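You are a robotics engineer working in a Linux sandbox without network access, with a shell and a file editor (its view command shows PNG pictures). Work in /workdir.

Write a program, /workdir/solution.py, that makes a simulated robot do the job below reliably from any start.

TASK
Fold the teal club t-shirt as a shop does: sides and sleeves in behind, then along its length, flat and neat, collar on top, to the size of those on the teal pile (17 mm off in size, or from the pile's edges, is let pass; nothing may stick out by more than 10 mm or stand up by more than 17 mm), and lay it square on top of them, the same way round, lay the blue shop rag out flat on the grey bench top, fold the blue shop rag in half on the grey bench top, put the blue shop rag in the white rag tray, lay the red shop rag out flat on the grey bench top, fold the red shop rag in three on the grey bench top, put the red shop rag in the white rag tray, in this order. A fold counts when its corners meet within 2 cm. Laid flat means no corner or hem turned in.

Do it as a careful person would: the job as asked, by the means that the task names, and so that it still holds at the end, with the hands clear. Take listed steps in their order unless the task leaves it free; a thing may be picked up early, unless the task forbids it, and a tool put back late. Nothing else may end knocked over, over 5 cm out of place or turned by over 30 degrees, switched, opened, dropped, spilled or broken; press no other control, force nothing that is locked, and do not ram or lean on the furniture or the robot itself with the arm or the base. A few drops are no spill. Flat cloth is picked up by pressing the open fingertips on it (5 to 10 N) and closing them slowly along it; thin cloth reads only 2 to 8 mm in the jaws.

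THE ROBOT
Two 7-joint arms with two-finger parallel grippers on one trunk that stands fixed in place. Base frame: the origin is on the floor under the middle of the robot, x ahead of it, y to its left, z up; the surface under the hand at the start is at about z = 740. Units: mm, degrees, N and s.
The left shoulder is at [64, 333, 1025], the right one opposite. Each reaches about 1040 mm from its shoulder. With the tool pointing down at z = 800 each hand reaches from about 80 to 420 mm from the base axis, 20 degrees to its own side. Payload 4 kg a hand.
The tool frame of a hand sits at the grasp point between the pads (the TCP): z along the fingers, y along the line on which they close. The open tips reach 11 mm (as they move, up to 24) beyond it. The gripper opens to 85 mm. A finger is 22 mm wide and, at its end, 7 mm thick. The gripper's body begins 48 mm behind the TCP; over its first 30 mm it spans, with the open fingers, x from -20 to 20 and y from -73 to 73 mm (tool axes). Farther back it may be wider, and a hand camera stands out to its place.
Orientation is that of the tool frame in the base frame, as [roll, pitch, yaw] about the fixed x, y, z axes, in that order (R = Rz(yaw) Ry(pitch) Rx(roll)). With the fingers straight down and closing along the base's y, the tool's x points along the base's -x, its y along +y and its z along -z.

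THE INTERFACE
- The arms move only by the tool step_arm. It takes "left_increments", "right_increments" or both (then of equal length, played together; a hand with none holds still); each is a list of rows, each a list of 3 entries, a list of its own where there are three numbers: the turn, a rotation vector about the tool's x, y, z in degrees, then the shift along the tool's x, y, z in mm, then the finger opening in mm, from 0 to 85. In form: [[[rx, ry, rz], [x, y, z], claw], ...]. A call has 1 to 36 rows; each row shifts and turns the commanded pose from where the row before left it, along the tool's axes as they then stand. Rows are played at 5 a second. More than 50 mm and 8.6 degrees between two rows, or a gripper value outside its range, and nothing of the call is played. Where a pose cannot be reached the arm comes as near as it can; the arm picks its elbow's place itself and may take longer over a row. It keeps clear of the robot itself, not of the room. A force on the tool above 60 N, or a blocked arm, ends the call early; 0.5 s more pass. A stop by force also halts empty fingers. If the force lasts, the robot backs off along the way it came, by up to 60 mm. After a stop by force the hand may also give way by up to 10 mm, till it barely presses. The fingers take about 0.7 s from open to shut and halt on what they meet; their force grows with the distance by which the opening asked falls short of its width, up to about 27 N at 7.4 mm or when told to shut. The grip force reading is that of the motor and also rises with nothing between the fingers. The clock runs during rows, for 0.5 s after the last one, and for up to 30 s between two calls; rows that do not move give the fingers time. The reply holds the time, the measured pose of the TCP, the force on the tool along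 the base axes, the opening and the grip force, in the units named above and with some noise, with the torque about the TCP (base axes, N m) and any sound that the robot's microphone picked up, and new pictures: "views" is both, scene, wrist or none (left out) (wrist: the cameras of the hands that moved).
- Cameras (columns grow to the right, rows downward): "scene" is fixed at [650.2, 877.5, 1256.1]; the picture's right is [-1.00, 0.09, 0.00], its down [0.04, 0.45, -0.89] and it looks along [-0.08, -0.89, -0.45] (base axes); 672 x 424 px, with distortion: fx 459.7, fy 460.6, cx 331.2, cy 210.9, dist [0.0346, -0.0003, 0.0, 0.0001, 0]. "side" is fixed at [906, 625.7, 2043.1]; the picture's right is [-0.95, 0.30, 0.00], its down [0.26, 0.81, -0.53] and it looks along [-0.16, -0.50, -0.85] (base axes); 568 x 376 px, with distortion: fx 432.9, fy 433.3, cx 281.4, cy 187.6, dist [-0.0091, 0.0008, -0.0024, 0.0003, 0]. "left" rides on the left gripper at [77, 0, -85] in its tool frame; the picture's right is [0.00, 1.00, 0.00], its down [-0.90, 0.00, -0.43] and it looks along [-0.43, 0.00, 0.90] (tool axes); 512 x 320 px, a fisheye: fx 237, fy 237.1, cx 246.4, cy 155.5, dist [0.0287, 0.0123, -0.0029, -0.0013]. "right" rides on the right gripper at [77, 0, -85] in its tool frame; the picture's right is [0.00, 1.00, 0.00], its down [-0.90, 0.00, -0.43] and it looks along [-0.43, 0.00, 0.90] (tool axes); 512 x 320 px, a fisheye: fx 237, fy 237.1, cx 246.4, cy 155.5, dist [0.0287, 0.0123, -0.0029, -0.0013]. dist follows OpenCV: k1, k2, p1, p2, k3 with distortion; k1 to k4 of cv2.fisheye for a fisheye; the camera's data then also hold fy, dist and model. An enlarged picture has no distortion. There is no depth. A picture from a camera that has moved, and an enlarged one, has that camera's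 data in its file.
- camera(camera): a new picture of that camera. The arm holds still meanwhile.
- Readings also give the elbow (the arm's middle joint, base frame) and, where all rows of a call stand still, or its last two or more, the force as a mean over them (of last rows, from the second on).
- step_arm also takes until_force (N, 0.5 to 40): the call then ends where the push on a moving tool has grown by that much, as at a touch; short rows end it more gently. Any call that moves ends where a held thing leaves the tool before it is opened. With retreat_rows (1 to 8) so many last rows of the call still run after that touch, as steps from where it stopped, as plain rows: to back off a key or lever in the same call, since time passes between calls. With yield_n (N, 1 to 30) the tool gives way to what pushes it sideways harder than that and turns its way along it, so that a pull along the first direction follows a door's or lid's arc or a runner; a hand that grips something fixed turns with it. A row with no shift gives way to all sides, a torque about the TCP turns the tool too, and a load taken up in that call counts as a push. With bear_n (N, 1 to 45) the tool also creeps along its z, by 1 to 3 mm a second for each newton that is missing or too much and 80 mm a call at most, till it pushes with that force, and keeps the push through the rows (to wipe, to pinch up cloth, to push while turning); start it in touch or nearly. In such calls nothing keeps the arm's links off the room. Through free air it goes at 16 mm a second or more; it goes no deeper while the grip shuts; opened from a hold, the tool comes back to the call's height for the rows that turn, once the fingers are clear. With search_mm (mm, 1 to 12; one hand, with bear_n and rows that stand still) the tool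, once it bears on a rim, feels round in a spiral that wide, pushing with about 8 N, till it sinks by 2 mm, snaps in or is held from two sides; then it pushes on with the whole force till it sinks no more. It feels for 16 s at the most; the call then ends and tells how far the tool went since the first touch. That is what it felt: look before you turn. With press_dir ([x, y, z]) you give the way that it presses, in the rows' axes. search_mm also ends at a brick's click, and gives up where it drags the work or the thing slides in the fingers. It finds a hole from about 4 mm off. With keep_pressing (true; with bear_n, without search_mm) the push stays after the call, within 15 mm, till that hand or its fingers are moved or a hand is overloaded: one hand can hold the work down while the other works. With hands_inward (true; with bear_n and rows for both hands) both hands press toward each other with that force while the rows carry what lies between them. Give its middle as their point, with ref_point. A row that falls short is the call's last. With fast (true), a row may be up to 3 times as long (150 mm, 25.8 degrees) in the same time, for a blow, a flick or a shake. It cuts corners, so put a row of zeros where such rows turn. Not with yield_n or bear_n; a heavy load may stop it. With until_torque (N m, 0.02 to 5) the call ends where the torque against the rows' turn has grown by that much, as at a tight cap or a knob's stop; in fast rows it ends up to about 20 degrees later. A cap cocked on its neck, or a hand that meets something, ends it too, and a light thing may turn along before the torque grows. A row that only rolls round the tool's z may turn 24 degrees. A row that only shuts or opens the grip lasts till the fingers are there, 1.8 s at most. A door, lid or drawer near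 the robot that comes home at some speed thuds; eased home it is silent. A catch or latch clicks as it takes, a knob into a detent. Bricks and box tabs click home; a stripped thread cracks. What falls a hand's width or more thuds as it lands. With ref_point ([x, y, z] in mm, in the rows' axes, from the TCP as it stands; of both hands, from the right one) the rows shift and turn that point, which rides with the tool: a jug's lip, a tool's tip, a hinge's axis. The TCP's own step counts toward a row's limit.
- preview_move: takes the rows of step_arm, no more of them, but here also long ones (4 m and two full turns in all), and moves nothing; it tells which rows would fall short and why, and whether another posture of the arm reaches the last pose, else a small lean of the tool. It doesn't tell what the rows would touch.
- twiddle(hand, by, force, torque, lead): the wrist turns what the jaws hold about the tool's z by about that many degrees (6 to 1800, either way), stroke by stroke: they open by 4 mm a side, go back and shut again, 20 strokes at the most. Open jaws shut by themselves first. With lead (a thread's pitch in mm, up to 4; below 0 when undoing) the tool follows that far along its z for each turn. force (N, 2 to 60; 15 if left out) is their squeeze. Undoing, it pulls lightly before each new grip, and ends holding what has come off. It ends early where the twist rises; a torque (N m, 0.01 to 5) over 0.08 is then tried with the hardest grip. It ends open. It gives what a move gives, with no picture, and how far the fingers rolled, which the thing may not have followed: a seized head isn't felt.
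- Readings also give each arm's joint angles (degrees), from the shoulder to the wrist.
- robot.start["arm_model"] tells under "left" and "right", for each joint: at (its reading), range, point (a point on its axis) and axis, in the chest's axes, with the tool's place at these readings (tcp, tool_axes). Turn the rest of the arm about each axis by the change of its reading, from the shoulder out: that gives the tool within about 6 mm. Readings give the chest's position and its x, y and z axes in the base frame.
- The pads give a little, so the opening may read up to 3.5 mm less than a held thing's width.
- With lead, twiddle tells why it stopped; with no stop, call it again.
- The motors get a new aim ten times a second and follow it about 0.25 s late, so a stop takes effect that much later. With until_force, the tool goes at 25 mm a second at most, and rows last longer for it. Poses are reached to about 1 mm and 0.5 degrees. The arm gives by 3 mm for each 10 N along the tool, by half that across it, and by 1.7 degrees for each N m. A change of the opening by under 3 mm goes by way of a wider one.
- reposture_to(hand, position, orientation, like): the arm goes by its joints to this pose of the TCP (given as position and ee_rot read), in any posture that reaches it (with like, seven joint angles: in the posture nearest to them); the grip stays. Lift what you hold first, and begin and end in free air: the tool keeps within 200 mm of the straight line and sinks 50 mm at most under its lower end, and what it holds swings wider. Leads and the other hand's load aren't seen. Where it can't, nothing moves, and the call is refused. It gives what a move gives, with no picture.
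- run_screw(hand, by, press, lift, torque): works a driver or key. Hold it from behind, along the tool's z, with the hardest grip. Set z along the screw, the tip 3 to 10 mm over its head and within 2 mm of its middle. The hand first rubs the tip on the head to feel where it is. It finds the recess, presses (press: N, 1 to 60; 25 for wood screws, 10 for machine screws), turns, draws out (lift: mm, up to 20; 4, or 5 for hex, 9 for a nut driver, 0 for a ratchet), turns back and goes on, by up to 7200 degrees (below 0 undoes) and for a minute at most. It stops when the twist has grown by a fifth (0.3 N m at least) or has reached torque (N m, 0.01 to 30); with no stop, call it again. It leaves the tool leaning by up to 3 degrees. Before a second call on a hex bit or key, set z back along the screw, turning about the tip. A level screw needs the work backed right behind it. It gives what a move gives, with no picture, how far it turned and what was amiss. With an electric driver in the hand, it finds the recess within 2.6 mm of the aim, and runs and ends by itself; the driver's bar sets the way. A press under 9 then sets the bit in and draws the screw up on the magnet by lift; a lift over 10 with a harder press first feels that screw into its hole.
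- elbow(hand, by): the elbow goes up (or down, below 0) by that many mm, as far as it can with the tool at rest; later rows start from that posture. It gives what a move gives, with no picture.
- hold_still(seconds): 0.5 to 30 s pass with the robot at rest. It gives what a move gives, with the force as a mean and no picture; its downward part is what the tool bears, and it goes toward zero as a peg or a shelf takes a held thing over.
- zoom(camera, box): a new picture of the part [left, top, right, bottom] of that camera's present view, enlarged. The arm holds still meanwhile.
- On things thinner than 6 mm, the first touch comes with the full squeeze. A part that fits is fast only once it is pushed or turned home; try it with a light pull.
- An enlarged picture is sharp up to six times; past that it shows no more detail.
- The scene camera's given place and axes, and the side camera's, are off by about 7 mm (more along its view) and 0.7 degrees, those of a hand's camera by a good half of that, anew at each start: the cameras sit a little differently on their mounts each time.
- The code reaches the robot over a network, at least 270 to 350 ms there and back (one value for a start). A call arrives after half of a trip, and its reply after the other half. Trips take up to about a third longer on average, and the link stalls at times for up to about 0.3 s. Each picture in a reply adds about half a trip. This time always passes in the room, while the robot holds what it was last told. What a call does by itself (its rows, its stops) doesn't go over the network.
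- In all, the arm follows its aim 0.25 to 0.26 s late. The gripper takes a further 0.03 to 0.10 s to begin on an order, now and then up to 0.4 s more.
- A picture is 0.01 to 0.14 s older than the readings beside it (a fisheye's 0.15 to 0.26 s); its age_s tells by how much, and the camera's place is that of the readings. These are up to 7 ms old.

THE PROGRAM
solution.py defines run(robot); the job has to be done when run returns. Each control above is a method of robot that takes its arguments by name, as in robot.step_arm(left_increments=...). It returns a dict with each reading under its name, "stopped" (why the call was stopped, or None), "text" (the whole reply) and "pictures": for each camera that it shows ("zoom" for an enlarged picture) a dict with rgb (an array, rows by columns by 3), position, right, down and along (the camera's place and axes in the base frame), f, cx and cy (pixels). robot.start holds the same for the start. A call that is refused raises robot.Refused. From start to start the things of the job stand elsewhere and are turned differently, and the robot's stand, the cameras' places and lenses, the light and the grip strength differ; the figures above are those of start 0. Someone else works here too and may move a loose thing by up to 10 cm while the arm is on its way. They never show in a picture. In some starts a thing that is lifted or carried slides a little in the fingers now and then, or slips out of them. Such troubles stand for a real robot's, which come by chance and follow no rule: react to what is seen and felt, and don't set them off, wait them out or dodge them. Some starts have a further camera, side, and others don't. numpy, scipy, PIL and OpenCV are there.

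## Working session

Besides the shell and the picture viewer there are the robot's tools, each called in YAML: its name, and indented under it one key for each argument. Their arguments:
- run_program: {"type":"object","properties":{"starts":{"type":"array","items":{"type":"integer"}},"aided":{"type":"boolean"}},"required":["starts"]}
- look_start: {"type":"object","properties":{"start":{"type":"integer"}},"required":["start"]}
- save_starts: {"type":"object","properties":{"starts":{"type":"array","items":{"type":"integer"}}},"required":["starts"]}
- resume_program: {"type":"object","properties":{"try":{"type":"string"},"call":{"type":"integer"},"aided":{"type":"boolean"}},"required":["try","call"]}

Start 0 reads:
t: 0.0
left_position: [452.9, -79.0, 1042.7]
left_ee_rot: [180.0, 0.0, 180.0]
left_force: [-0.4, 0.5, 0.0]
left_ft_torque: [-0.02, -0.01, -0.02]
left_width: 85.3
left_gripper_force: 0.0
left_joint angles: [50.5, 36.9, 9.9, 54.9, -6.0, 88.6, 137.6]
left_elbow: [226.1, 140.0, 1362.0]
right_position: [376.4, -501.5, 1009.0]
right_ee_rot: [180.0, 0.0, -180.0]
right_force: [0.0, -0.1, 0.0]
right_ft_torque: [0.01, -0.02, 0.0]
right_width: 85.2
right_gripper_force: 0.1
right_joint angles: [-0.1, 10.1, 33.9, 104.0, -6.0, 67.7, -144.2]
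right_elbow: [136.4, -340.6, 1438.2]
chest position: [0.1, -0.1, 1024.9]
chest axes: [[1.0, 0.0, 0.0], [0.0, 1.0, 0.0], [0.0, 0.0, 1.0]]
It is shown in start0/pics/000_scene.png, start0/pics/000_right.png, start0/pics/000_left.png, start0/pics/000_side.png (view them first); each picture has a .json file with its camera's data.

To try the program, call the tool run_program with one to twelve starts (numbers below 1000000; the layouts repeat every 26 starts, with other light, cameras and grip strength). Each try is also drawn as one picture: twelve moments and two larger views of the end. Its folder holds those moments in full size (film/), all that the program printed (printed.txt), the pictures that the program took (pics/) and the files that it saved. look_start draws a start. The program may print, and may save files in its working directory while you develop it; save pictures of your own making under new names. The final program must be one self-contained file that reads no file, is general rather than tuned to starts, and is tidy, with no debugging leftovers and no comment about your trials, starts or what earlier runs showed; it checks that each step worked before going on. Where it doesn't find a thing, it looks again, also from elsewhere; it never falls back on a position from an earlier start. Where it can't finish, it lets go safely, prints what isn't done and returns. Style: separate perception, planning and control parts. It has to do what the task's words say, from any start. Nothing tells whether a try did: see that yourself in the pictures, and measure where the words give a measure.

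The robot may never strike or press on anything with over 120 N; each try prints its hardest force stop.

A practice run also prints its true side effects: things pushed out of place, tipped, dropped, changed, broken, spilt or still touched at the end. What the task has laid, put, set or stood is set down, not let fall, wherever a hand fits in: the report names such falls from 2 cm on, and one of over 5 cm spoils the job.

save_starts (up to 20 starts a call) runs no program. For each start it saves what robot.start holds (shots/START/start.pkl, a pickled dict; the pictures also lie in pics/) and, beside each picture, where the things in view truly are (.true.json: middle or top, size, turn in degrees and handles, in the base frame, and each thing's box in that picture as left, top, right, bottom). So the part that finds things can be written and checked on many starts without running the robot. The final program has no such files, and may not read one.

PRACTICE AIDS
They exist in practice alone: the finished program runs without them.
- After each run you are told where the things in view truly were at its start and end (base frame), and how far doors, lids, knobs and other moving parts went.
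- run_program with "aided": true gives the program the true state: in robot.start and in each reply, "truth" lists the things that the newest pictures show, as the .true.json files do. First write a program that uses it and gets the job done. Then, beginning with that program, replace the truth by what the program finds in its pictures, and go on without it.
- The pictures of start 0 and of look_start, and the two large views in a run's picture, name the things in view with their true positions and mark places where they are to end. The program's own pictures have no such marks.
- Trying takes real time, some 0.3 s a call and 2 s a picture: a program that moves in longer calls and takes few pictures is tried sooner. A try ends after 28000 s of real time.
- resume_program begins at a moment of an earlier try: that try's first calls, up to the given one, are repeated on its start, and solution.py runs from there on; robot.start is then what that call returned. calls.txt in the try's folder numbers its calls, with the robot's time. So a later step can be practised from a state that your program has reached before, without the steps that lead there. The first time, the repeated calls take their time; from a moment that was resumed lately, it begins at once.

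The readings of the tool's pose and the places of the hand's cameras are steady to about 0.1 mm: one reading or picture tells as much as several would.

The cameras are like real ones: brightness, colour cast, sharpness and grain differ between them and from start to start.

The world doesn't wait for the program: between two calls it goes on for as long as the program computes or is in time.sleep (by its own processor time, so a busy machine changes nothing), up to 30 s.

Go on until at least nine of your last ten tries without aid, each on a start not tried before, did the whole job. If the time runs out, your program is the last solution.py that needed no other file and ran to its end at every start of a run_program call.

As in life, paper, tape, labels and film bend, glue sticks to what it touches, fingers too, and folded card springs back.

```bash
cd /workdir; ls -laR . | head -50; nproc; free -g; python3 -c "import sys, numpy, scipy, cv2, PIL; print(sys.version, numpy.__version__, scipy.__version__, cv2.__version__, PIL.__version__)"; pip list 2>/dev/null | head -50
```

```text
.:
total 16
drwxr-xr-x  4 agent agent 4096 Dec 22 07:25 .
drwxr-xr-x 22 root  root  4096 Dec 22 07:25 ..
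drwxr-xr-x  2 agent agent 4096 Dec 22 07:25 pics
drwxr-xr-x  3 agent agent 4096 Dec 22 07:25 start0

./pics:
total 8
drwxr-xr-x 2 agent agent 4096 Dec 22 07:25 .
drwxr-xr-x 4 agent agent 4096 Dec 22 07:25 ..

./start0:
total 12
drwxr-xr-x 3 agent agent 4096 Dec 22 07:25 .
drwxr-xr-x 4 agent agent 4096 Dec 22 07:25 ..
drwxr-xr-x 2 agent agent 4096 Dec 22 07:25 pics

./start0/pics:
total 968
drwxr-xr-x 2 agent agent   4096 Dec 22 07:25 .
drwxr-xr-x 3 agent agent   4096 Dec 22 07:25 ..
-rw-r--r-- 1 agent agent    264 Jan  1  1970 000_left.json
-rw-r--r-- 1 agent agent 202135 Jan  1  1970 000_left.png
-rw-r--r-- 1 agent agent    270 Jan  1  1970 000_right.json
-rw-r--r-- 1 agent agent 187268 Jan  1  1970 000_right.png
-rw-r--r-- 1 agent agent    271 Jan  1  1970 000_scene.json
-rw-r--r-- 1 agent agent 320554 Jan  1  1970 000_scene.png
-rw-r--r-- 1 agent agent    273 Jan  1  1970 000_side.json
-rw-r--r-- 1 agent agent 247314 Jan  1  1970 000_side.png
2
               total        used        free      shared  buff/cache   available
Mem:               3           0           3           0           0           3
Swap:              0           0           0
3.13.15 (main, Aug  5 2026, 12:25:43) [GCC 15.3.0] 2.3.5 1.16.1 4.12.0 12.3.0
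```

View /workdir/start0/pics/000_scene.png

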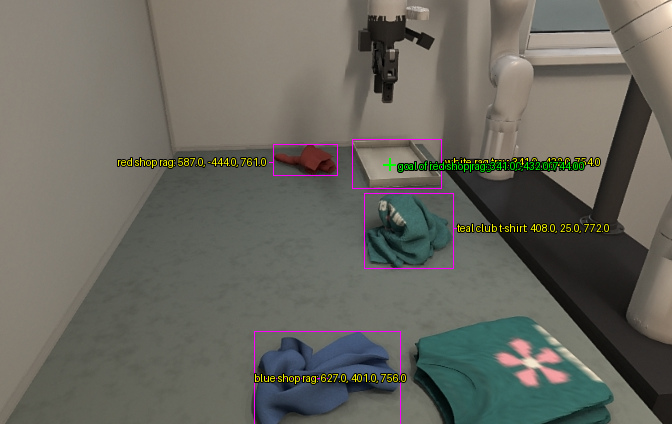

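View /workdir/start0/pics/000_side.png

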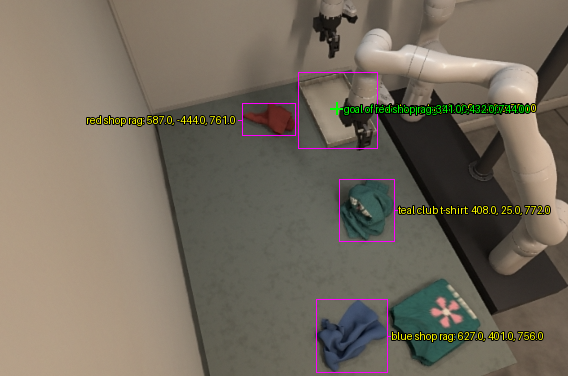

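View /workdir/start0/pics/000_left.png

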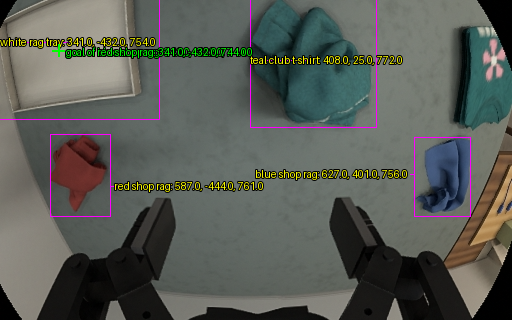

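View /workdir/start0/pics/000_right.png

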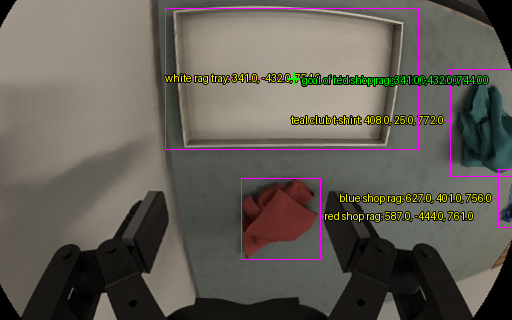

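save_starts:
  starts: [0,1,2,3,4,5,6,7,8,9,10,11,12,13,14,15,16,17,18,19]

```text
shots/0: start.pkl, pics/000_scene.true.json, pics/000_right.true.json, pics/000_left.true.json, pics/000_side.true.json
shots/1: start.pkl, pics/000_scene.true.json, pics/000_right.true.json, pics/000_left.true.json, pics/000_side.true.json
shots/2: start.pkl, pics/000_scene.true.json, pics/000_right.true.json, pics/000_left.true.json, pics/000_side.true.json
shots/3: start.pkl, pics/000_scene.true.json, pics/000_right.true.json, pics/000_left.true.json, pics/000_side.true.json
shots/4: start.pkl, pics/000_scene.true.json, pics/000_right.true.json, pics/000_left.true.json, pics/000_side.true.json
shots/5: start.pkl, pics/000_scene.true.json, pics/000_right.true.json, pics/000_left.true.json, pics/000_side.true.json
shots/6: start.pkl, pics/000_scene.true.json, pics/000_right.true.json, pics/000_left.true.json, pics/000_side.true.json
shots/7: start.pkl, pics/000_scene.true.json, pics/000_right.true.json, pics/000_left.true.json, pics/000_side.true.json
shots/8: start.pkl, pics/000_scene.true.json, pics/000_right.true.json, pics/000_left.true.json, pics/000_side.true.json
shots/9: start.pkl, pics/000_scene.true.json, pics/000_right.true.json, pics/000_left.true.json, pics/000_side.true.json
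shots/10: start.pkl, pics/000_scene.true.json, pics/000_right.true.json, pics/000_left.true.json, pics/000_side.true.json
shots/11: start.pkl, pics/000_scene.true.json, pics/000_right.true.json, pics/000_left.true.json, pics/000_side.true.json
shots/12: start.pkl, pics/000_scene.true.json, pics/000_right.true.json, pics/000_left.true.json, pics/000_side.true.json
shots/13: start.pkl, pics/000_scene.true.json, pics/000_right.true.json, pics/000_left.true.json, pics/000_side.true.json
shots/14: start.pkl, pics/000_scene.true.json, pics/000_right.true.json, pics/000_left.true.json, pics/000_side.true.json
shots/15: start.pkl, pics/000_scene.true.json, pics/000_right.true.json, pics/000_left.true.json, pics/000_side.true.json
shots/16: start.pkl, pics/000_scene.true.json, pics/000_right.true.json, pics/000_left.true.json, pics/000_side.true.json
shots/17: start.pkl, pics/000_scene.true.json, pics/000_right.true.json, pics/000_left.true.json, pics/000_side.true.json
shots/18: start.pkl, pics/000_scene.true.json, pics/000_right.true.json, pics/000_left.true.json, pics/000_side.true.json
shots/19: start.pkl, pics/000_scene.true.json, pics/000_right.true.json, pics/000_left.true.json, pics/000_side.true.json
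```

```bash
cd /workdir; cat start0/pics/*.json; echo; ls -R shots | head -40
```

```text
{"position": [375.0, -78.3, 1127.7], "right": [-0.0, 1.0, 0.0001], "down": [0.9022, 0.0001, 0.4314], "along": [0.4314, 0.0, -0.9022], "f": 237.0, "cx": 246.4, "cy": 155.5, "fy": 237.1, "dist": [0.0287, 0.0123, -0.0029, -0.0013], "model": "fisheye", "age_s": 0.191}{"position": [299.8, -501.5, 1094.1], "right": [0.0001, 1.0, -0.0006], "down": [0.902, 0.0001, 0.4316], "along": [0.4316, -0.0006, -0.902], "f": 237.0, "cx": 246.4, "cy": 155.5, "fy": 237.1, "dist": [0.0287, 0.0123, -0.0029, -0.0013], "model": "fisheye", "age_s": 0.166}{"position": [650.2, 877.5, 1256.1], "right": [-0.9955, 0.0949, 0.0], "down": [0.0427, 0.4482, -0.8929], "along": [-0.0847, -0.8889, -0.4503], "f": 459.7, "cx": 331.2, "cy": 210.9, "fy": 460.6, "dist": [0.0346, -0.0003, 0.0, 0.0001, 0], "model": "radial", "age_s": 0.132}{"position": [906.0, 625.7, 2043.1], "right": [-0.9536, 0.3012, 0.0], "down": [0.2557, 0.8097, -0.5282], "along": [-0.1591, -0.5037, -0.8491], "f": 432.9, "cx": 281.4, "cy": 187.6, "fy": 433.3, "dist": [-0.0091, 0.0008, -0.0024, 0.0003, 0], "model": "radial", "age_s": 0.1}
shots:
0
1
10
11
12
13
14
15
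16
17
18
19
2
3
4
5
6
7
8
9

shots/0:
pics
start.pkl

shots/0/pics:
000_left.json
000_left.png
000_left.true.json
000_right.json
000_right.png
000_right.true.json
000_scene.json
000_scene.png
000_scene.true.json
000_side.json
000_side.png
000_side.true.json
```

```bash
cd /workdir; cat shots/0/pics/*.true.json; echo; python3 -c "
import pickle,numpy as np
s=pickle.load(open('shots/0/start.pkl','rb'))
def show(d,i=0):
    for k,v in d.items():
        if isinstance(v,dict): print(' '*i,k); show(v,i+2)
        elif isinstance(v,np.ndarray) and v.size>20: print(' '*i,k,v.shape,v.dtype)
        else: print(' '*i,k,repr(v)[:1500])
show(s)
"
```

```text
{"time_s": 0.0, "things": [{"name": "teal club t-shirt", "centre": [408.0, 25.0, 772.0], "corners": [[294.0, -33.0, 748.0], [372.0, -78.0, 742.0], [500.0, 104.0, 743.0], [449.0, 130.0, 744.0]], "top_z": 851.0, "own_corners": [[396.0, 103.0, 741.0], [411.0, 32.0, 741.0], [314.0, -33.0, 741.0], [479.0, 86.0, 741.0]], "lies_open": 0.21, "neck": [393.0, -61.0, 745.0], "box": [250, -3, 376, 127]}, {"name": "blue shop rag", "centre": [627.0, 401.0, 756.0], "corners": [[517.0, 431.0, 754.0], [551.0, 303.0, 741.0], [712.0, 366.0, 741.0], [697.0, 476.0, 741.0]], "top_z": 791.0, "own_corners": [[677.0, 325.0, 741.0], [665.0, 438.0, 741.0], [523.0, 416.0, 741.0], [551.0, 303.0, 741.0]], "lies_open": 0.31, "box": [414, 137, 470, 216]}, {"name": "grey bench top", "top": [610.0, -10.0, 740.0], "size": [1220.0, 820.0], "yaw": -90.0}, {"name": "white rag tray", "top": [341.0, -432.0, 744.0], "size": [320.0, 190.0], "yaw": -89.0}, {"name": "red shop rag", "centre": [587.0, -444.0, 761.0], "corners": [[515.0, -418.0, 741.0], [566.0, -508.0, 752.0], [705.0, -503.0, 752.0], [583.0, -366.0, 757.0]], "top_z": 800.0, "own_corners": [[574.0, -444.0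, 741.0], [520.0, -406.0, 761.0], [517.0, -448.0, 768.0], [705.0, -503.0, 752.0]], "lies_open": 0.22, "box": [50, 134, 110, 216]}, {"name": "white rag tray", "centre": [341.0, -432.0, 754.0], "size": [330.0, 200.0, 28.0], "yaw": -89.0, "tilt": 0, "foot_top_z": [740.0, 768.0], "box": [-21, -33, 159, 119]}]}{"time_s": 0.0, "things": [{"name": "teal club t-shirt", "centre": [408.0, 25.0, 772.0], "corners": [[294.0, -33.0, 748.0], [372.0, -78.0, 742.0], [500.0, 104.0, 743.0], [449.0, 130.0, 744.0]], "top_z": 851.0, "own_corners": [[396.0, 103.0, 741.0], [411.0, 32.0, 741.0], [314.0, -33.0, 741.0], [479.0, 86.0, 741.0]], "lies_open": 0.21, "neck": [393.0, -61.0, 745.0], "box": [450, 69, 520, 176]}, {"name": "blue shop rag", "centre": [627.0, 401.0, 756.0], "corners": [[517.0, 431.0, 754.0], [551.0, 303.0, 741.0], [712.0, 366.0, 741.0], [697.0, 476.0, 741.0]], "top_z": 791.0, "own_corners": [[677.0, 325.0, 741.0], [665.0, 438.0, 741.0], [523.0, 416.0, 741.0], [551.0, 303.0, 741.0]], "lies_open": 0.31, "box": [498, 169, 528, 227]}, {"name": "grey bench top", "top": [610.0, -10.0, 740.0], "size": [1220.0, 820.0], "yaw": -90.0}, {"name": "white rag tray", "top": [341.0, -432.0, 744.0], "size": [320.0, 190.0], "yaw": -89.0}, {"name": "red shop rag", "centre": [587.0, -444.0, 761.0], "corners": [[515.0, -418.0, 741.0], [566.0, -508.0, 752.0], [705.0, -503.0, 752.0], [583.0, -366.0, 757.0]], "top_z": 800.0, "own_corners": [[574.0, -444.0, 741.0], [520.0, -406.0, 761.0], [517.0, -448.0, 768.0], [705.0, -503.0, 752.0]], "lies_open": 0.22, "box": [241, 178, 320, 259]}, {"name": "white rag tray", "centre": [341.0, -432.0, 754.0], "size": [330.0, 200.0, 28.0], "yaw": -89.0, "tilt": 0, "foot_top_z": [740.0, 768.0], "box": [165, 8, 418, 149]}]}{"time_s": 0.0, "things": [{"name": "teal club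 t-shirt", "centre": [408.0, 25.0, 772.0], "corners": [[294.0, -33.0, 748.0], [372.0, -78.0, 742.0], [500.0, 104.0, 743.0], [449.0, 130.0, 744.0]], "top_z": 851.0, "own_corners": [[396.0, 103.0, 741.0], [411.0, 32.0, 741.0], [314.0, -33.0, 741.0], [479.0, 86.0, 741.0]], "lies_open": 0.21, "neck": [393.0, -61.0, 745.0], "box": [364, 193, 453, 268]}, {"name": "blue shop rag", "centre": [627.0, 401.0, 756.0], "corners": [[517.0, 431.0, 754.0], [551.0, 303.0, 741.0], [712.0, 366.0, 741.0], [697.0, 476.0, 741.0]], "top_z": 791.0, "own_corners": [[677.0, 325.0, 741.0], [665.0, 438.0, 741.0], [523.0, 416.0, 741.0], [551.0, 303.0, 741.0]], "lies_open": 0.31, "box": [254, 331, 400, 425]}, {"name": "grey bench top", "top": [610.0, -10.0, 740.0], "size": [1220.0, 820.0], "yaw": -90.0}, {"name": "white rag tray", "top": [341.0, -432.0, 744.0], "size": [320.0, 190.0], "yaw": -89.0}, {"name": "red shop rag", "centre": [587.0, -444.0, 761.0], "corners": [[515.0, -418.0, 741.0], [566.0, -508.0, 752.0], [705.0, -503.0, 752.0], [583.0, -366.0, 757.0]], "top_z": 800.0, "own_corners": [[574.0, -444.0, 741.0], [520.0, -406.0, 761.0], [517.0, -448.0, 768.0], [705.0, -503.0, 752.0]], "lies_open": 0.22, "box": [273, 144, 337, 175]}, {"name": "white rag tray", "centre": [341.0, -432.0, 754.0], "size": [330.0, 200.0, 28.0], "yaw": -89.0, "tilt": 0, "foot_top_z": [740.0, 768.0], "box": [352, 139, 441, 188]}]}{"time_s": 0.0, "things": [{"name": "teal club t-shirt", "centre": [408.0, 25.0, 772.0], "corners": [[294.0, -33.0, 748.0], [372.0, -78.0, 742.0], [500.0, 104.0, 743.0], [449.0, 130.0, 744.0]], "top_z": 851.0, "own_corners": [[396.0, 103.0, 741.0], [411.0, 32.0, 741.0], [314.0, -33.0, 741.0], [479.0, 86.0, 741.0]], "lies_open": 0.21, "neck": [393.0, -61.0, 745.0], "box": [339, 179, 394, 241]},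 {"name": "blue shop rag", "centre": [627.0, 401.0, 756.0], "corners": [[517.0, 431.0, 754.0], [551.0, 303.0, 741.0], [712.0, 366.0, 741.0], [697.0, 476.0, 741.0]], "top_z": 791.0, "own_corners": [[677.0, 325.0, 741.0], [665.0, 438.0, 741.0], [523.0, 416.0, 741.0], [551.0, 303.0, 741.0]], "lies_open": 0.31, "box": [316, 299, 387, 372]}, {"name": "grey bench top", "top": [610.0, -10.0, 740.0], "size": [1220.0, 820.0], "yaw": -90.0}, {"name": "white rag tray", "top": [341.0, -432.0, 744.0], "size": [320.0, 190.0], "yaw": -89.0}, {"name": "red shop rag", "centre": [587.0, -444.0, 761.0], "corners": [[515.0, -418.0, 741.0], [566.0, -508.0, 752.0], [705.0, -503.0, 752.0], [583.0, -366.0, 757.0]], "top_z": 800.0, "own_corners": [[574.0, -444.0, 741.0], [520.0, -406.0, 761.0], [517.0, -448.0, 768.0], [705.0, -503.0, 752.0]], "lies_open": 0.22, "box": [242, 103, 295, 135]}, {"name": "white rag tray", "centre": [341.0, -432.0, 754.0], "size": [330.0, 200.0, 28.0], "yaw": -89.0, "tilt": 0, "foot_top_z": [740.0, 768.0], "box": [298, 72, 377, 148]}]}
 stopped None
 text 't: 0.0\nleft_position: [452.9, -79.0, 1042.7]\nleft_ee_rot: [180.0, 0.0, 180.0]\nleft_force: [-0.4, 0.5, 0.0]\nleft_ft_torque: [-0.02, -0.01, -0.02]\nleft_width: 85.3\nleft_gripper_force: 0.0\nleft_joint angles: [50.5, 36.9, 9.9, 54.9, -6.0, 88.6, 137.6]\nleft_elbow: [226.1, 140.0, 1362.0]\nright_position: [376.4, -501.5, 1009.0]\nright_ee_rot: [180.0, 0.0, -180.0]\nright_force: [0.0, -0.1, 0.0]\nright_ft_torque: [0.01, -0.02, 0.0]\nright_width: 85.2\nright_gripper_force: 0.1\nright_joint angles: [-0.1, 10.1, 33.9, 104.0, -6.0, 67.7, -144.2]\nright_elbow: [136.4, -340.6, 1438.2]\nchest position: [0.1, -0.1, 1024.9]\nchest axes: [[1.0, 0.0, 0.0], [0.0, 1.0, 0.0], [0.0, 0.0, 1.0]]'
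 t 0.0
 left_position [452.9, -79.0, 1042.7]
 left_ee_rot [180.0, 0.0, 180.0]
 left_force [-0.4, 0.5, 0.0]
 left_ft_torque [-0.02, -0.01, -0.02]
 left_width 85.3
 left_gripper_force 0.0
 left_joint angles [50.5, 36.9, 9.9, 54.9, -6.0, 88.6, 137.6]
 left_elbow [226.1, 140.0, 1362.0]
 right_position [376.4, -501.5, 1009.0]
 right_ee_rot [180.0, 0.0, -180.0]
 right_force [0.0, -0.1, 0.0]
 right_ft_torque [0.01, -0.02, 0.0]
 right_width 85.2
 right_gripper_force 0.1
 right_joint angles [-0.1, 10.1, 33.9, 104.0, -6.0, 67.7, -144.2]
 right_elbow [136.4, -340.6, 1438.2]
 chest position [0.1, -0.1, 1024.9]
 chest axes [[1.0, 0.0, 0.0], [0.0, 1.0, 0.0], [0.0, 0.0, 1.0]]
 pictures
   scene
     position array([ 650.2,  877.5, 1256.1])
     right array([-0.9955,  0.0949,  0.    ])
     down array([ 0.0427,  0.4482, -0.8929])
     along array([-0.0847, -0.8889, -0.4503])
     f 459.7
     cx 331.2
     cy 210.9
     fy 460.6
     dist array([ 0.0346, -0.0003,  0.    ,  0.0001,  0.    ])
     model 'radial'
     age_s 0.132
     rgb (424, 672, 3) uint8
   right
     position array([ 299.8, -501.5, 1094.1])
     right array([ 1.e-04,  1.e+00, -6.e-04])
     down array([9.020e-01, 1.000e-04, 4.316e-01])
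     along array([ 4.316e-01, -6.000e-04, -9.020e-01])
     f 237.0
     cx 246.4
     cy 155.5
     fy 237.1
     dist array([ 0.0287,  0.0123, -0.0029, -0.0013])
     model 'fisheye'
     age_s 0.166
     rgb (320, 512, 3) uint8
   left
     position array([ 375. ,  -78.3, 1127.7])
     right array([-0.e+00,  1.e+00,  1.e-04])
     down array([9.022e-01, 1.000e-04, 4.314e-01])
     along array([ 0.4314,  0.    , -0.9022])
     f 237.0
     cx 246.4
     cy 155.5
     fy 237.1
     dist array([ 0.0287,  0.0123, -0.0029, -0.0013])
     model 'fisheye'
     age_s 0.191
     rgb (320, 512, 3) uint8
   side
     position array([ 906. ,  625.7, 2043.1])
     right array([-0.9536,  0.3012,  0.    ])
     down array([ 0.2557,  0.8097, -0.5282])
     along array([-0.1591, -0.5037, -0.8491])
     f 432.9
     cx 281.4
     cy 187.6
     fy 433.3
     dist array([-0.0091,  0.0008, -0.0024,  0.0003,  0.    ])
     model 'radial'
     age_s 0.1
     rgb (376, 568, 3) uint8
 arm_model
   left
     at [50.53, 36.9, 9.95, 54.94, -5.95, 88.58, 137.61]
     range [[-175.0, 175.0], [-126.0, 126.0], [-175.0, 175.0], [2.0, 145.0], [-175.0, 175.0], [-117.0, 117.0], [-175.0, 175.0]]
     point [[60.0, 330.0, -128.4], [64.1, 333.4, 0.0], [149.4, 240.0, 168.2], [225.4, 137.8, 335.8], [375.0, -7.4, 330.0], [453.0, -78.9, 327.4], [452.9, -79.0, 159.9]]
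     axis [[0.0, 0.0, -1.0], [0.7719, 0.6357, 0.0], [0.3817, -0.4634, 0.7997], [0.6725, 0.7328, 0.1037], [0.7383, -0.6741, -0.0247], [0.6743, 0.7385, 0.0], [0.0001, 0.0, -1.0]]
     slides [False, False, False, False, False, False, False]
     tcp [452.9, -79.0, 17.9]
     tool_axes [[-1.0, 0.0001, -0.0001], [0.0001, 1.0, 0.0], [0.0001, 0.0, -1.0]]
   right
     at [-0.1, 10.07, 33.86, 104.03, -6.04, 67.68, -144.15]
     range [[-175.0, 175.0], [-126.0, 126.0], [-175.0, 175.0], [2.0, 145.0], [-175.0, 175.0], [-117.0, 117.0], [-175.0, 175.0]]
     point [[60.0, -330.0, -128.4], [60.0, -335.4, 0.0], [96.8, -341.8, 207.1], [137.1, -336.6, 413.7], [296.9, -444.2, 333.9], [376.4, -501.5, 293.7], [376.5, -501.4, 126.2]]
     axis [[0.0, 0.0, 1.0], [0.0018, 1.0, 0.0], [-0.1748, 0.0003, -0.9846], [0.55, 0.8295, -0.0974], [-0.7499, 0.5418, 0.3796], [0.5857, 0.8106, 0.0], [-0.0001, 0.0001, 1.0]]
     slides [False, False, False, False, False, False, False]
     tcp [376.5, -501.4, -15.8]
     tool_axes [[-1.0, 0.0, -0.0001], [0.0, 1.0, -0.0001], [0.0001, -0.0001, -1.0]]
```

save_starts:
  starts: [20,21,22,23,24,25]

```text
shots/20: start.pkl, pics/000_scene.true.json, pics/000_right.true.json, pics/000_left.true.json, pics/000_side.true.json
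shots/21: start.pkl, pics/000_scene.true.json, pics/000_right.true.json, pics/000_left.true.json, pics/000_side.true.json
shots/22: start.pkl, pics/000_scene.true.json, pics/000_right.true.json, pics/000_left.true.json, pics/000_side.true.json
shots/23: start.pkl, pics/000_scene.true.json, pics/000_right.true.json, pics/000_left.true.json, pics/000_side.true.json
shots/24: start.pkl, pics/000_scene.true.json, pics/000_right.true.json, pics/000_left.true.json, pics/000_side.true.json
shots/25: start.pkl, pics/000_scene.true.json, pics/000_right.true.json, pics/000_left.true.json, pics/000_side.true.json
```

```bash
cd /workdir; mkdir -p tools out; cat > tools/overview.py <<'E'
import pickle,json,glob,numpy as np,cv2
for s in range(26):
    st=pickle.load(open(f'shots/{s}/start.pkl','rb'))
    th={}
    for f in glob.glob(f'shots/{s}/pics/*.true.json'):
        for t in json.load(open(f))['things']:
            th[t['name']+('_top' if 'top' in t else '')]=t
    print(s,list(st['pictures']), st['left_position'],st['right_position'], 'scene',st['pictures']['scene']['position'], 'side',st['pictures'].get('side',{}).get('position'), st['arm_model']['left']['point'][0], st['chest position'])
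    for k,t in th.items():
        print('    ',k,t.get('centre',t.get('top')),t.get('size'),t.get('yaw'),t.get('lies_open'))
for part in range(3):
    rows=[]
    for s in range(part*9,min(26,part*9+9)):
        st=pickle.load(open(f'shots/{s}/start.pkl','rb'))
        im=cv2.resize(st['pictures']['scene']['rgb'][:,:,::-1],(640,404))
        cv2.putText(im,str(s),(5,25),0,1,(0,255,255),2)
        rows.append(im)
    while len(rows)<9: rows.append(rows[0]*0)
    cv2.imwrite(f'out/ov{part}.png',np.vstack([np.hstack(rows[i*3:i*3+3]) for i in range(3)]))
E
python3 tools/overview.py
```

```text
0 ['scene', 'right', 'left', 'side'] [452.9, -79.0, 1042.7] [376.4, -501.5, 1009.0] scene [ 650.2  877.5 1256.1] side [ 906.   625.7 2043.1] [60.0, 330.0, -128.4] [0.1, -0.1, 1024.9]
     teal club t-shirt [408.0, 25.0, 772.0] None None 0.21
     blue shop rag [627.0, 401.0, 756.0] None None 0.31
     grey bench top_top [610.0, -10.0, 740.0] [1220.0, 820.0] -90.0 None
     white rag tray_top [341.0, -432.0, 744.0] [320.0, 190.0] -89.0 None
     red shop rag [587.0, -444.0, 761.0] None None 0.22
     white rag tray [341.0, -432.0, 754.0] [330.0, 200.0, 28.0] -89.0 None
1 ['scene', 'right', 'left', 'side'] [375.9, -18.9, 1040.6] [295.8, -352.1, 1077.9] scene [ 368.7 1019.7 1110.4] side [ 819.8  695.5 1637.7] [60.0, 330.0, -128.4] [-0.1, -0.0, 1024.8]
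     teal club t-shirt [425.0, 122.0, 772.0] None None 0.2
     blue shop rag [637.0, 501.0, 773.0] None None 0.32
     grey bench top_top [610.0, 90.0, 740.0] [1220.0, 820.0] -90.0 None
     white rag tray_top [335.0, -296.0, 744.0] [320.0, 190.0] -86.0 None
     red shop rag [587.0, -344.0, 761.0] None None 0.22
     white rag tray [335.0, -296.0, 754.0] [330.0, 200.0, 28.0] -86.0 None
2 ['scene', 'right', 'left', 'side'] [376.1, 10.0, 1029.0] [299.7, -348.6, 1016.3] scene [ 719.7  995.2 1174.9] side [ 820.  1995.1 2017.4] [60.0, 330.0, -128.4] [-0.1, 0.0, 1024.7]
     teal club t-shirt [433.0, 114.0, 772.0] None None 0.2
     blue shop rag [627.0, 501.0, 756.0] None None 0.31
     grey bench top_top [610.0, 90.0, 740.0] [1220.0, 820.0] -90.0 None
     white rag tray_top [324.0, -340.0, 744.0] [320.0, 190.0] -93.0 None
     red shop rag [587.0, -344.0, 761.0] None None 0.22
     white rag tray [324.0, -340.0, 754.0] [330.0, 200.0, 28.0] -93.0 None
3 ['scene', 'right', 'left', 'side'] [375.5, -23.2, 1045.0] [406.4, -525.1, 1112.2] scene [ 594.3  866.8 1304.9] side [ 411.6 1331.6 2000.4] [60.0, 330.0, -128.4] [0.1, 0.1, 1024.8]
     teal club t-shirt [436.0, 49.0, 772.0] None None 0.2
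     blue shop rag [634.0, 394.0, 762.0] None None 0.27
     grey bench top_top [610.0, -10.0, 740.0] [1220.0, 820.0] -90.0 None
     white rag tray_top [334.0, -434.0, 744.0] [320.0, 190.0] -95.0 None
     red shop rag [587.0, -444.0, 761.0] None None 0.22
     white rag tray [334.0, -434.0, 754.0] [330.0, 200.0, 28.0] -95.0 None
4 ['scene', 'right', 'left', 'side'] [375.1, -29.8, 1008.8] [432.3, -446.0, 1112.5] scene [ 836.5  913.3 1327.1] side [ 893.6  808.4 2006.7] [60.0, 330.0, -128.4] [0.1, 0.0, 1024.8]
     teal club t-shirt [421.0, 124.0, 772.0] None None 0.2
     blue shop rag [630.0, 498.0, 758.0] None None 0.29
     grey bench top_top [610.0, 90.0, 740.0] [1220.0, 820.0] -90.0 None
     white rag tray_top [316.0, -294.0, 744.0] [320.0, 190.0] -92.0 None
     red shop rag [587.0, -344.0, 761.0] None None 0.22
     white rag tray [316.0, -294.0, 754.0] [330.0, 200.0, 28.0] -92.0 None
5 ['scene', 'right', 'left', 'side'] [542.5, -33.2, 1081.2] [431.1, -455.1, 1093.1] scene [ 213.9  876.9 1143.2] side [ 919.2  621.9 1557.6] [60.0, 330.0, -128.4] [-0.0, -0.0, 1024.8]
     teal club t-shirt [407.0, 43.0, 772.0] None None 0.21
     blue shop rag [629.0, 398.0, 758.0] None None 0.29
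     grey bench top_top [610.0, -10.0, 740.0] [1220.0, 820.0] -90.0 None
     white rag tray_top [321.0, -431.0, 744.0] [320.0, 190.0] -89.0 None
     red shop rag [587.0, -444.0, 761.0] None None 0.22
     white rag tray [321.0, -431.0, 754.0] [330.0, 200.0, 28.0] -89.0 None
6 ['scene', 'right', 'left', 'side'] [374.1, 38.4, 1031.7] [410.0, -425.0, 1011.8] scene [ 208.2  975.8 1136.8] side [ 641.4  816.3 1556.8] [60.0, 330.0, -128.4] [-0.1, 0.0, 1024.8]
     teal club t-shirt [389.0, 127.0, 772.0] None None 0.2
     blue shop rag [631.0, 499.0, 758.0] None None 0.3
     grey bench top_top [610.0, 90.0, 740.0] [1220.0, 820.0] -90.0 None
     white rag tray_top [337.0, -314.0, 744.0] [320.0, 190.0] -95.0 None
     red shop rag [587.0, -344.0, 761.0] None None 0.22
     white rag tray [337.0, -314.0, 754.0] [330.0, 200.0, 28.0] -95.0 None
7 ['scene', 'right', 'left', 'side'] [374.3, -37.3, 1033.0] [366.7, -518.8, 1054.0] scene [ 867.7  913.9 1124.8] side [ 345.9  837.3 1454.9] [60.0, 330.0, -128.4] [0.2, -0.1, 1024.7]
     teal club t-shirt [444.0, 90.0, 772.0] None None 0.2
     blue shop rag [627.0, 451.0, 756.0] None None 0.31
     grey bench top_top [610.0, 40.0, 740.0] [1220.0, 820.0] -90.0 None
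     white rag tray_top [320.0, -361.0, 744.0] [320.0, 190.0] -90.0 None
     red shop rag [587.0, -394.0, 761.0] None None 0.22
     white rag tray [320.0, -361.0, 754.0] [330.0, 200.0, 28.0] -90.0 None
8 ['scene', 'right', 'left', 'side'] [541.6, 45.6, 1064.6] [428.8, -457.5, 1063.6] scene [ 447.   957.2 1333.4] side [ 531.6 2005.  2034.6] [60.0, 330.0, -128.4] [0.1, -0.1, 1024.8]
     teal club t-shirt [430.0, 137.0, 772.0] None None 0.21
     blue shop rag [636.0, 497.0, 765.0] None None 0.27
     grey bench top_top [610.0, 90.0, 740.0] [1220.0, 820.0] -90.0 None
     white rag tray_top [328.0, -214.0, 744.0] [320.0, 190.0] 87.0 None
     red shop rag [587.0, -344.0, 761.0] None None 0.22
     white rag tray [328.0, -214.0, 754.0] [330.0, 200.0, 28.0] 87.0 None
9 ['scene', 'right', 'left', 'side'] [374.6, 33.1, 1029.4] [297.1, -351.1, 1091.8] scene [ 177.   936.6 1259.9] side [ 810.   668.9 1670.4] [60.0, 330.0, -128.4] [-0.1, -0.1, 1024.9]
     teal club t-shirt [431.0, 111.0, 772.0] None None 0.21
     blue shop rag [627.0, 501.0, 756.0] None None 0.31
     grey bench top_top [610.0, 90.0, 740.0] [1220.0, 820.0] -90.0 None
     white rag tray_top [327.0, -319.0, 744.0] [320.0, 190.0] -90.0 None
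     red shop rag [587.0, -344.0, 761.0] None None 0.22
     white rag tray [327.0, -319.0, 754.0] [330.0, 200.0, 28.0] -90.0 None
10 ['scene', 'right', 'left', 'side'] [375.1, 30.9, 1036.2] [462.3, -437.0, 1046.1] scene [ 176.8  955.8 1182.6] side [ 840.3  523.3 1762.2] [60.0, 330.0, -128.4] [-0.0, 0.1, 1024.9]
     teal club t-shirt [393.0, 90.0, 772.0] None None 0.2
     blue shop rag [630.0, 498.0, 758.0] None None 0.29
     grey bench top_top [610.0, 90.0, 740.0] [1220.0, 820.0] -90.0 None
     white rag tray_top [331.0, -306.0, 744.0] [320.0, 190.0] -84.0 None
     red shop rag [587.0, -344.0, 761.0] None None 0.22
     white rag tray [331.0, -306.0, 754.0] [330.0, 200.0, 28.0] -84.0 None
11 ['scene', 'right', 'left', 'side'] [543.2, -7.2, 1074.5] [460.0, -419.9, 1062.9] scene [ 202.4  929.9 1283.3] side [ 883.2  786.5 1496.5] [60.0, 330.0, -128.4] [-0.1, -0.0, 1024.8]
     teal club t-shirt [435.0, 107.0, 772.0] None None 0.2
     blue shop rag [630.0, 498.0, 758.0] None None 0.3
     grey bench top_top [610.0, 90.0, 740.0] [1220.0, 820.0] -90.0 None
     white rag tray_top [333.0, -304.0, 744.0] [320.0, 190.0] -87.0 None
     red shop rag [587.0, -344.0, 761.0] None None 0.22
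     white rag tray [333.0, -304.0, 754.0] [330.0, 200.0, 28.0] -87.0 None
12 ['scene', 'right', 'left', 'side'] [453.7, -75.0, 1106.0] [258.6, -380.0, 1041.7] scene [ 178.1  833.7 1235.1] side [ 626.6  822.5 1963.4] [60.0, 330.0, -128.4] [-0.2, -0.0, 1024.8]
     teal club t-shirt [459.0, 7.0, 772.0] None None 0.21
     blue shop rag [630.0, 397.0, 758.0] None None 0.29
     grey bench top_top [610.0, -10.0, 740.0] [1220.0, 820.0] -90.0 None
     white rag tray_top [340.0, -391.0, 744.0] [320.0, 190.0] -94.0 None
     red shop rag [587.0, -444.0, 761.0] None None 0.22
     white rag tray [340.0, -391.0, 754.0] [330.0, 200.0, 28.0] -94.0 None
13 ['scene', 'right', 'left', 'side'] [374.7, -33.3, 1011.1] [436.1, -450.7, 1070.7] scene [ 740.1 1307.5 1135.2] side [ 908.2  641.3 1593.6] [60.0, 330.0, -128.4] [0.1, 0.0, 1024.8]
     teal club t-shirt [419.0, 102.0, 772.0] None None 0.2
     blue shop rag [630.0, 448.0, 758.0] None None 0.28
     grey bench top_top [610.0, 40.0, 740.0] [1220.0, 820.0] -90.0 None
     white rag tray_top [335.0, -355.0, 744.0] [320.0, 190.0] 86.0 None
     red shop rag [587.0, -394.0, 761.0] None None 0.22
     white rag tray [335.0, -355.0, 754.0] [330.0, 200.0, 28.0] 86.0 None
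14 ['scene', 'right', 'left', 'side'] [374.1, 38.0, 1053.5] [437.5, -449.5, 1104.0] scene [ 849.2  968.7 1075.9] side [ 865.3  601.5 1695.9] [60.0, 330.0, -128.4] [-0.1, 0.1, 1024.8]
     teal club t-shirt [459.0, 107.0, 772.0] None None 0.21
     blue shop rag [632.0, 497.0, 758.0] None None 0.29
     grey bench top_top [610.0, 90.0, 740.0] [1220.0, 820.0] -90.0 None
     white rag tray_top [413.0, -166.0, 744.0] [320.0, 190.0] 15.0 None
     red shop rag [587.0, -344.0, 761.0] None None 0.22
     white rag tray [413.0, -166.0, 754.0] [330.0, 200.0, 28.0] 15.0 None
15 ['scene', 'right', 'left', 'side'] [376.0, -10.7, 1047.8] [447.9, -471.7, 1016.9] scene [ 179.4  947.2 1185.7] side [ 784.1  629.1 1702.3] [60.0, 330.0, -128.4] [-0.1, 0.1, 1025.0]
     teal club t-shirt [393.0, 112.0, 772.0] None None 0.2
     blue shop rag [639.0, 495.0, 767.0] None None 0.26
     grey bench top_top [610.0, 90.0, 740.0] [1220.0, 820.0] -90.0 None
     white rag tray_top [343.0, -280.0, 744.0] [320.0, 190.0] -90.0 None
     red shop rag [587.0, -344.0, 761.0] None None 0.22
     white rag tray [343.0, -280.0, 754.0] [330.0, 200.0, 28.0] -90.0 None
16 ['scene', 'right', 'left', 'side'] [376.1, -12.3, 1108.6] [289.6, -357.2, 1034.5] scene [ 169.9  953.4 1181.8] side [ 588.9  730.9 1670.2] [60.0, 330.0, -128.4] [-0.0, -0.0, 1024.9]
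     teal club t-shirt [455.0, 164.0, 772.0] None None 0.21
     blue shop rag [636.0, 496.0, 764.0] None None 0.27
     grey bench top_top [610.0, 90.0, 740.0] [1220.0, 820.0] -90.0 None
     white rag tray_top [334.0, -330.0, 744.0] [320.0, 190.0] -84.0 None
     red shop rag [587.0, -344.0, 761.0] None None 0.22
     white rag tray [334.0, -330.0, 754.0] [330.0, 200.0, 28.0] -84.0 None
17 ['scene', 'right', 'left', 'side'] [375.7, -20.2, 1042.4] [298.1, -350.0, 1086.1] scene [ 917.5 1321.1 1114.8] side [ 713.   804.6 1557.5] [60.0, 330.0, -128.4] [-0.2, 0.0, 1024.9]
     teal club t-shirt [441.0, 135.0, 772.0] None None 0.2
     blue shop rag [633.0, 496.0, 759.0] None None 0.28
     grey bench top_top [610.0, 90.0, 740.0] [1220.0, 820.0] -90.0 None
     white rag tray_top [313.0, -314.0, 744.0] [320.0, 190.0] -93.0 None
     red shop rag [587.0, -344.0, 761.0] None None 0.22
     white rag tray [313.0, -314.0, 754.0] [330.0, 200.0, 28.0] -93.0 None
18 ['scene', 'right', 'left', 'side'] [375.8, 16.6, 1012.9] [467.7, -473.5, 1085.8] scene [ 745.5 1362.9 1110.1] side [ 832.9  722.5 1603.8] [60.0, 330.0, -128.4] [0.1, 0.1, 1024.7]
     teal club t-shirt [438.0, 114.0, 772.0] None None 0.2
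     blue shop rag [627.0, 501.0, 756.0] None None 0.31
     grey bench top_top [610.0, 90.0, 740.0] [1220.0, 820.0] -90.0 None
     white rag tray_top [341.0, -325.0, 744.0] [320.0, 190.0] -89.0 None
     red shop rag [587.0, -344.0, 761.0] None None 0.22
     white rag tray [341.0, -325.0, 754.0] [330.0, 200.0, 28.0] -89.0 None
19 ['scene', 'right', 'left', 'side'] [543.3, 2.7, 1073.1] [392.6, -449.7, 1112.4] scene [ 475.   999.9 1229.7] side [ 861.1  662.1 1661.2] [60.0, 330.0, -128.4] [0.1, 0.1, 1024.7]
     teal club t-shirt [409.0, 120.0, 772.0] None None 0.21
     blue shop rag [630.0, 498.0, 758.0] None None 0.29
     grey bench top_top [610.0, 90.0, 740.0] [1220.0, 820.0] -90.0 None
     white rag tray_top [340.0, -200.0, 744.0] [320.0, 190.0] -91.0 None
     red shop rag [587.0, -344.0, 761.0] None None 0.22
     white rag tray [340.0, -200.0, 754.0] [330.0, 200.0, 28.0] -91.0 None
20 ['scene', 'right', 'left', 'side'] [376.0, -9.9, 1013.1] [426.2, -542.0, 1041.4] scene [ 899.5  794.  1284.8] side [ 793.9  433.  1768.2] [60.0, 330.0, -128.4] [0.1, -0.0, 1025.1]
     teal club t-shirt [417.0, 10.0, 772.0] None None 0.21
     blue shop rag [636.0, 395.0, 765.0] None None 0.27
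     grey bench top_top [610.0, -10.0, 740.0] [1220.0, 820.0] -90.0 None
     white rag tray_top [334.0, -432.0, 744.0] [320.0, 190.0] -85.0 None
     red shop rag [587.0, -444.0, 761.0] None None 0.22
     white rag tray [334.0, -432.0, 754.0] [330.0, 200.0, 28.0] -85.0 None
21 ['scene', 'right', 'left', 'side'] [375.9, -11.2, 1047.0] [423.2, -462.7, 1090.9] scene [ 208.3  984.2 1113.6] side [ 406.9  756.5 1637.3] [60.0, 330.0, -128.4] [0.1, 0.0, 1024.7]
     teal club t-shirt [461.0, 149.0, 772.0] None None 0.2
     blue shop rag [627.0, 501.0, 756.0] None None 0.31
     grey bench top_top [610.0, 90.0, 740.0] [1220.0, 820.0] -90.0 None
     white rag tray_top [334.0, -313.0, 744.0] [320.0, 190.0] -88.0 None
     red shop rag [587.0, -344.0, 761.0] None None 0.22
     white rag tray [334.0, -313.0, 754.0] [330.0, 200.0, 28.0] -88.0 None
22 ['scene', 'right', 'left', 'side'] [373.0, -47.9, 1084.6] [400.7, -492.4, 1112.3] scene [ 224.4  900.  1279.2] side [ 828.3  533.1 1742.6] [60.0, 330.0, -128.4] [0.1, 0.1, 1024.8]
     teal club t-shirt [458.0, 96.0, 772.0] None None 0.2
     blue shop rag [632.0, 448.0, 759.0] None None 0.29
     grey bench top_top [610.0, 40.0, 740.0] [1220.0, 820.0] -90.0 None
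     white rag tray_top [314.0, -374.0, 744.0] [320.0, 190.0] -91.0 None
     red shop rag [587.0, -394.0, 761.0] None None 0.22
     white rag tray [314.0, -374.0, 754.0] [330.0, 200.0, 28.0] -91.0 None
23 ['scene', 'right', 'left', 'side'] [375.9, -2.3, 1004.7] [295.6, -352.1, 1051.2] scene [ 727.2  995.4 1153.8] side [ 224.9  798.  1536.2] [60.0, 330.0, -128.4] [0.1, -0.1, 1024.6]
     teal club t-shirt [420.0, 115.0, 772.0] None None 0.21
     blue shop rag [633.0, 497.0, 761.0] None None 0.28
     grey bench top_top [610.0, 90.0, 740.0] [1220.0, 820.0] -90.0 None
     white rag tray_top [322.0, -311.0, 744.0] [320.0, 190.0] -87.0 None
     red shop rag [587.0, -344.0, 761.0] None None 0.22
     white rag tray [322.0, -311.0, 754.0] [330.0, 200.0, 28.0] -87.0 None
24 ['scene', 'right', 'left', 'side'] [376.3, -5.3, 1024.1] [295.8, -352.1, 1056.5] scene [ 889.   908.9 1268.2] side [ 248.1 1099.2 1737.1] [60.0, 330.0, -128.4] [0.1, -0.0, 1024.9]
     teal club t-shirt [459.0, 107.0, 772.0] None None 0.21
     blue shop rag [636.0, 498.0, 766.0] None None 0.27
     grey bench top_top [610.0, 90.0, 740.0] [1220.0, 820.0] -90.0 None
     white rag tray_top [331.0, -308.0, 744.0] [320.0, 190.0] -84.0 None
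     red shop rag [587.0, -344.0, 761.0] None None 0.22
     white rag tray [331.0, -308.0, 754.0] [330.0, 200.0, 28.0] -84.0 None
25 ['scene', 'right', 'left', 'side'] [543.0, -23.2, 1070.3] [422.4, -463.4, 1095.7] scene [ 410.4 1022.2 1114. ] side [  56.7 1463.6 1858.2] [60.0, 330.0, -128.4] [-0.1, 0.0, 1024.9]
     teal club t-shirt [413.0, 126.0, 772.0] None None 0.2
     blue shop rag [635.0, 498.0, 765.0] None None 0.28
     grey bench top_top [610.0, 90.0, 740.0] [1220.0, 820.0] -90.0 None
     white rag tray_top [331.0, -310.0, 744.0] [320.0, 190.0] -81.0 None
     red shop rag [587.0, -344.0, 761.0] None None 0.22
     white rag tray [331.0, -310.0, 754.0] [330.0, 200.0, 28.0] -81.0 None
```

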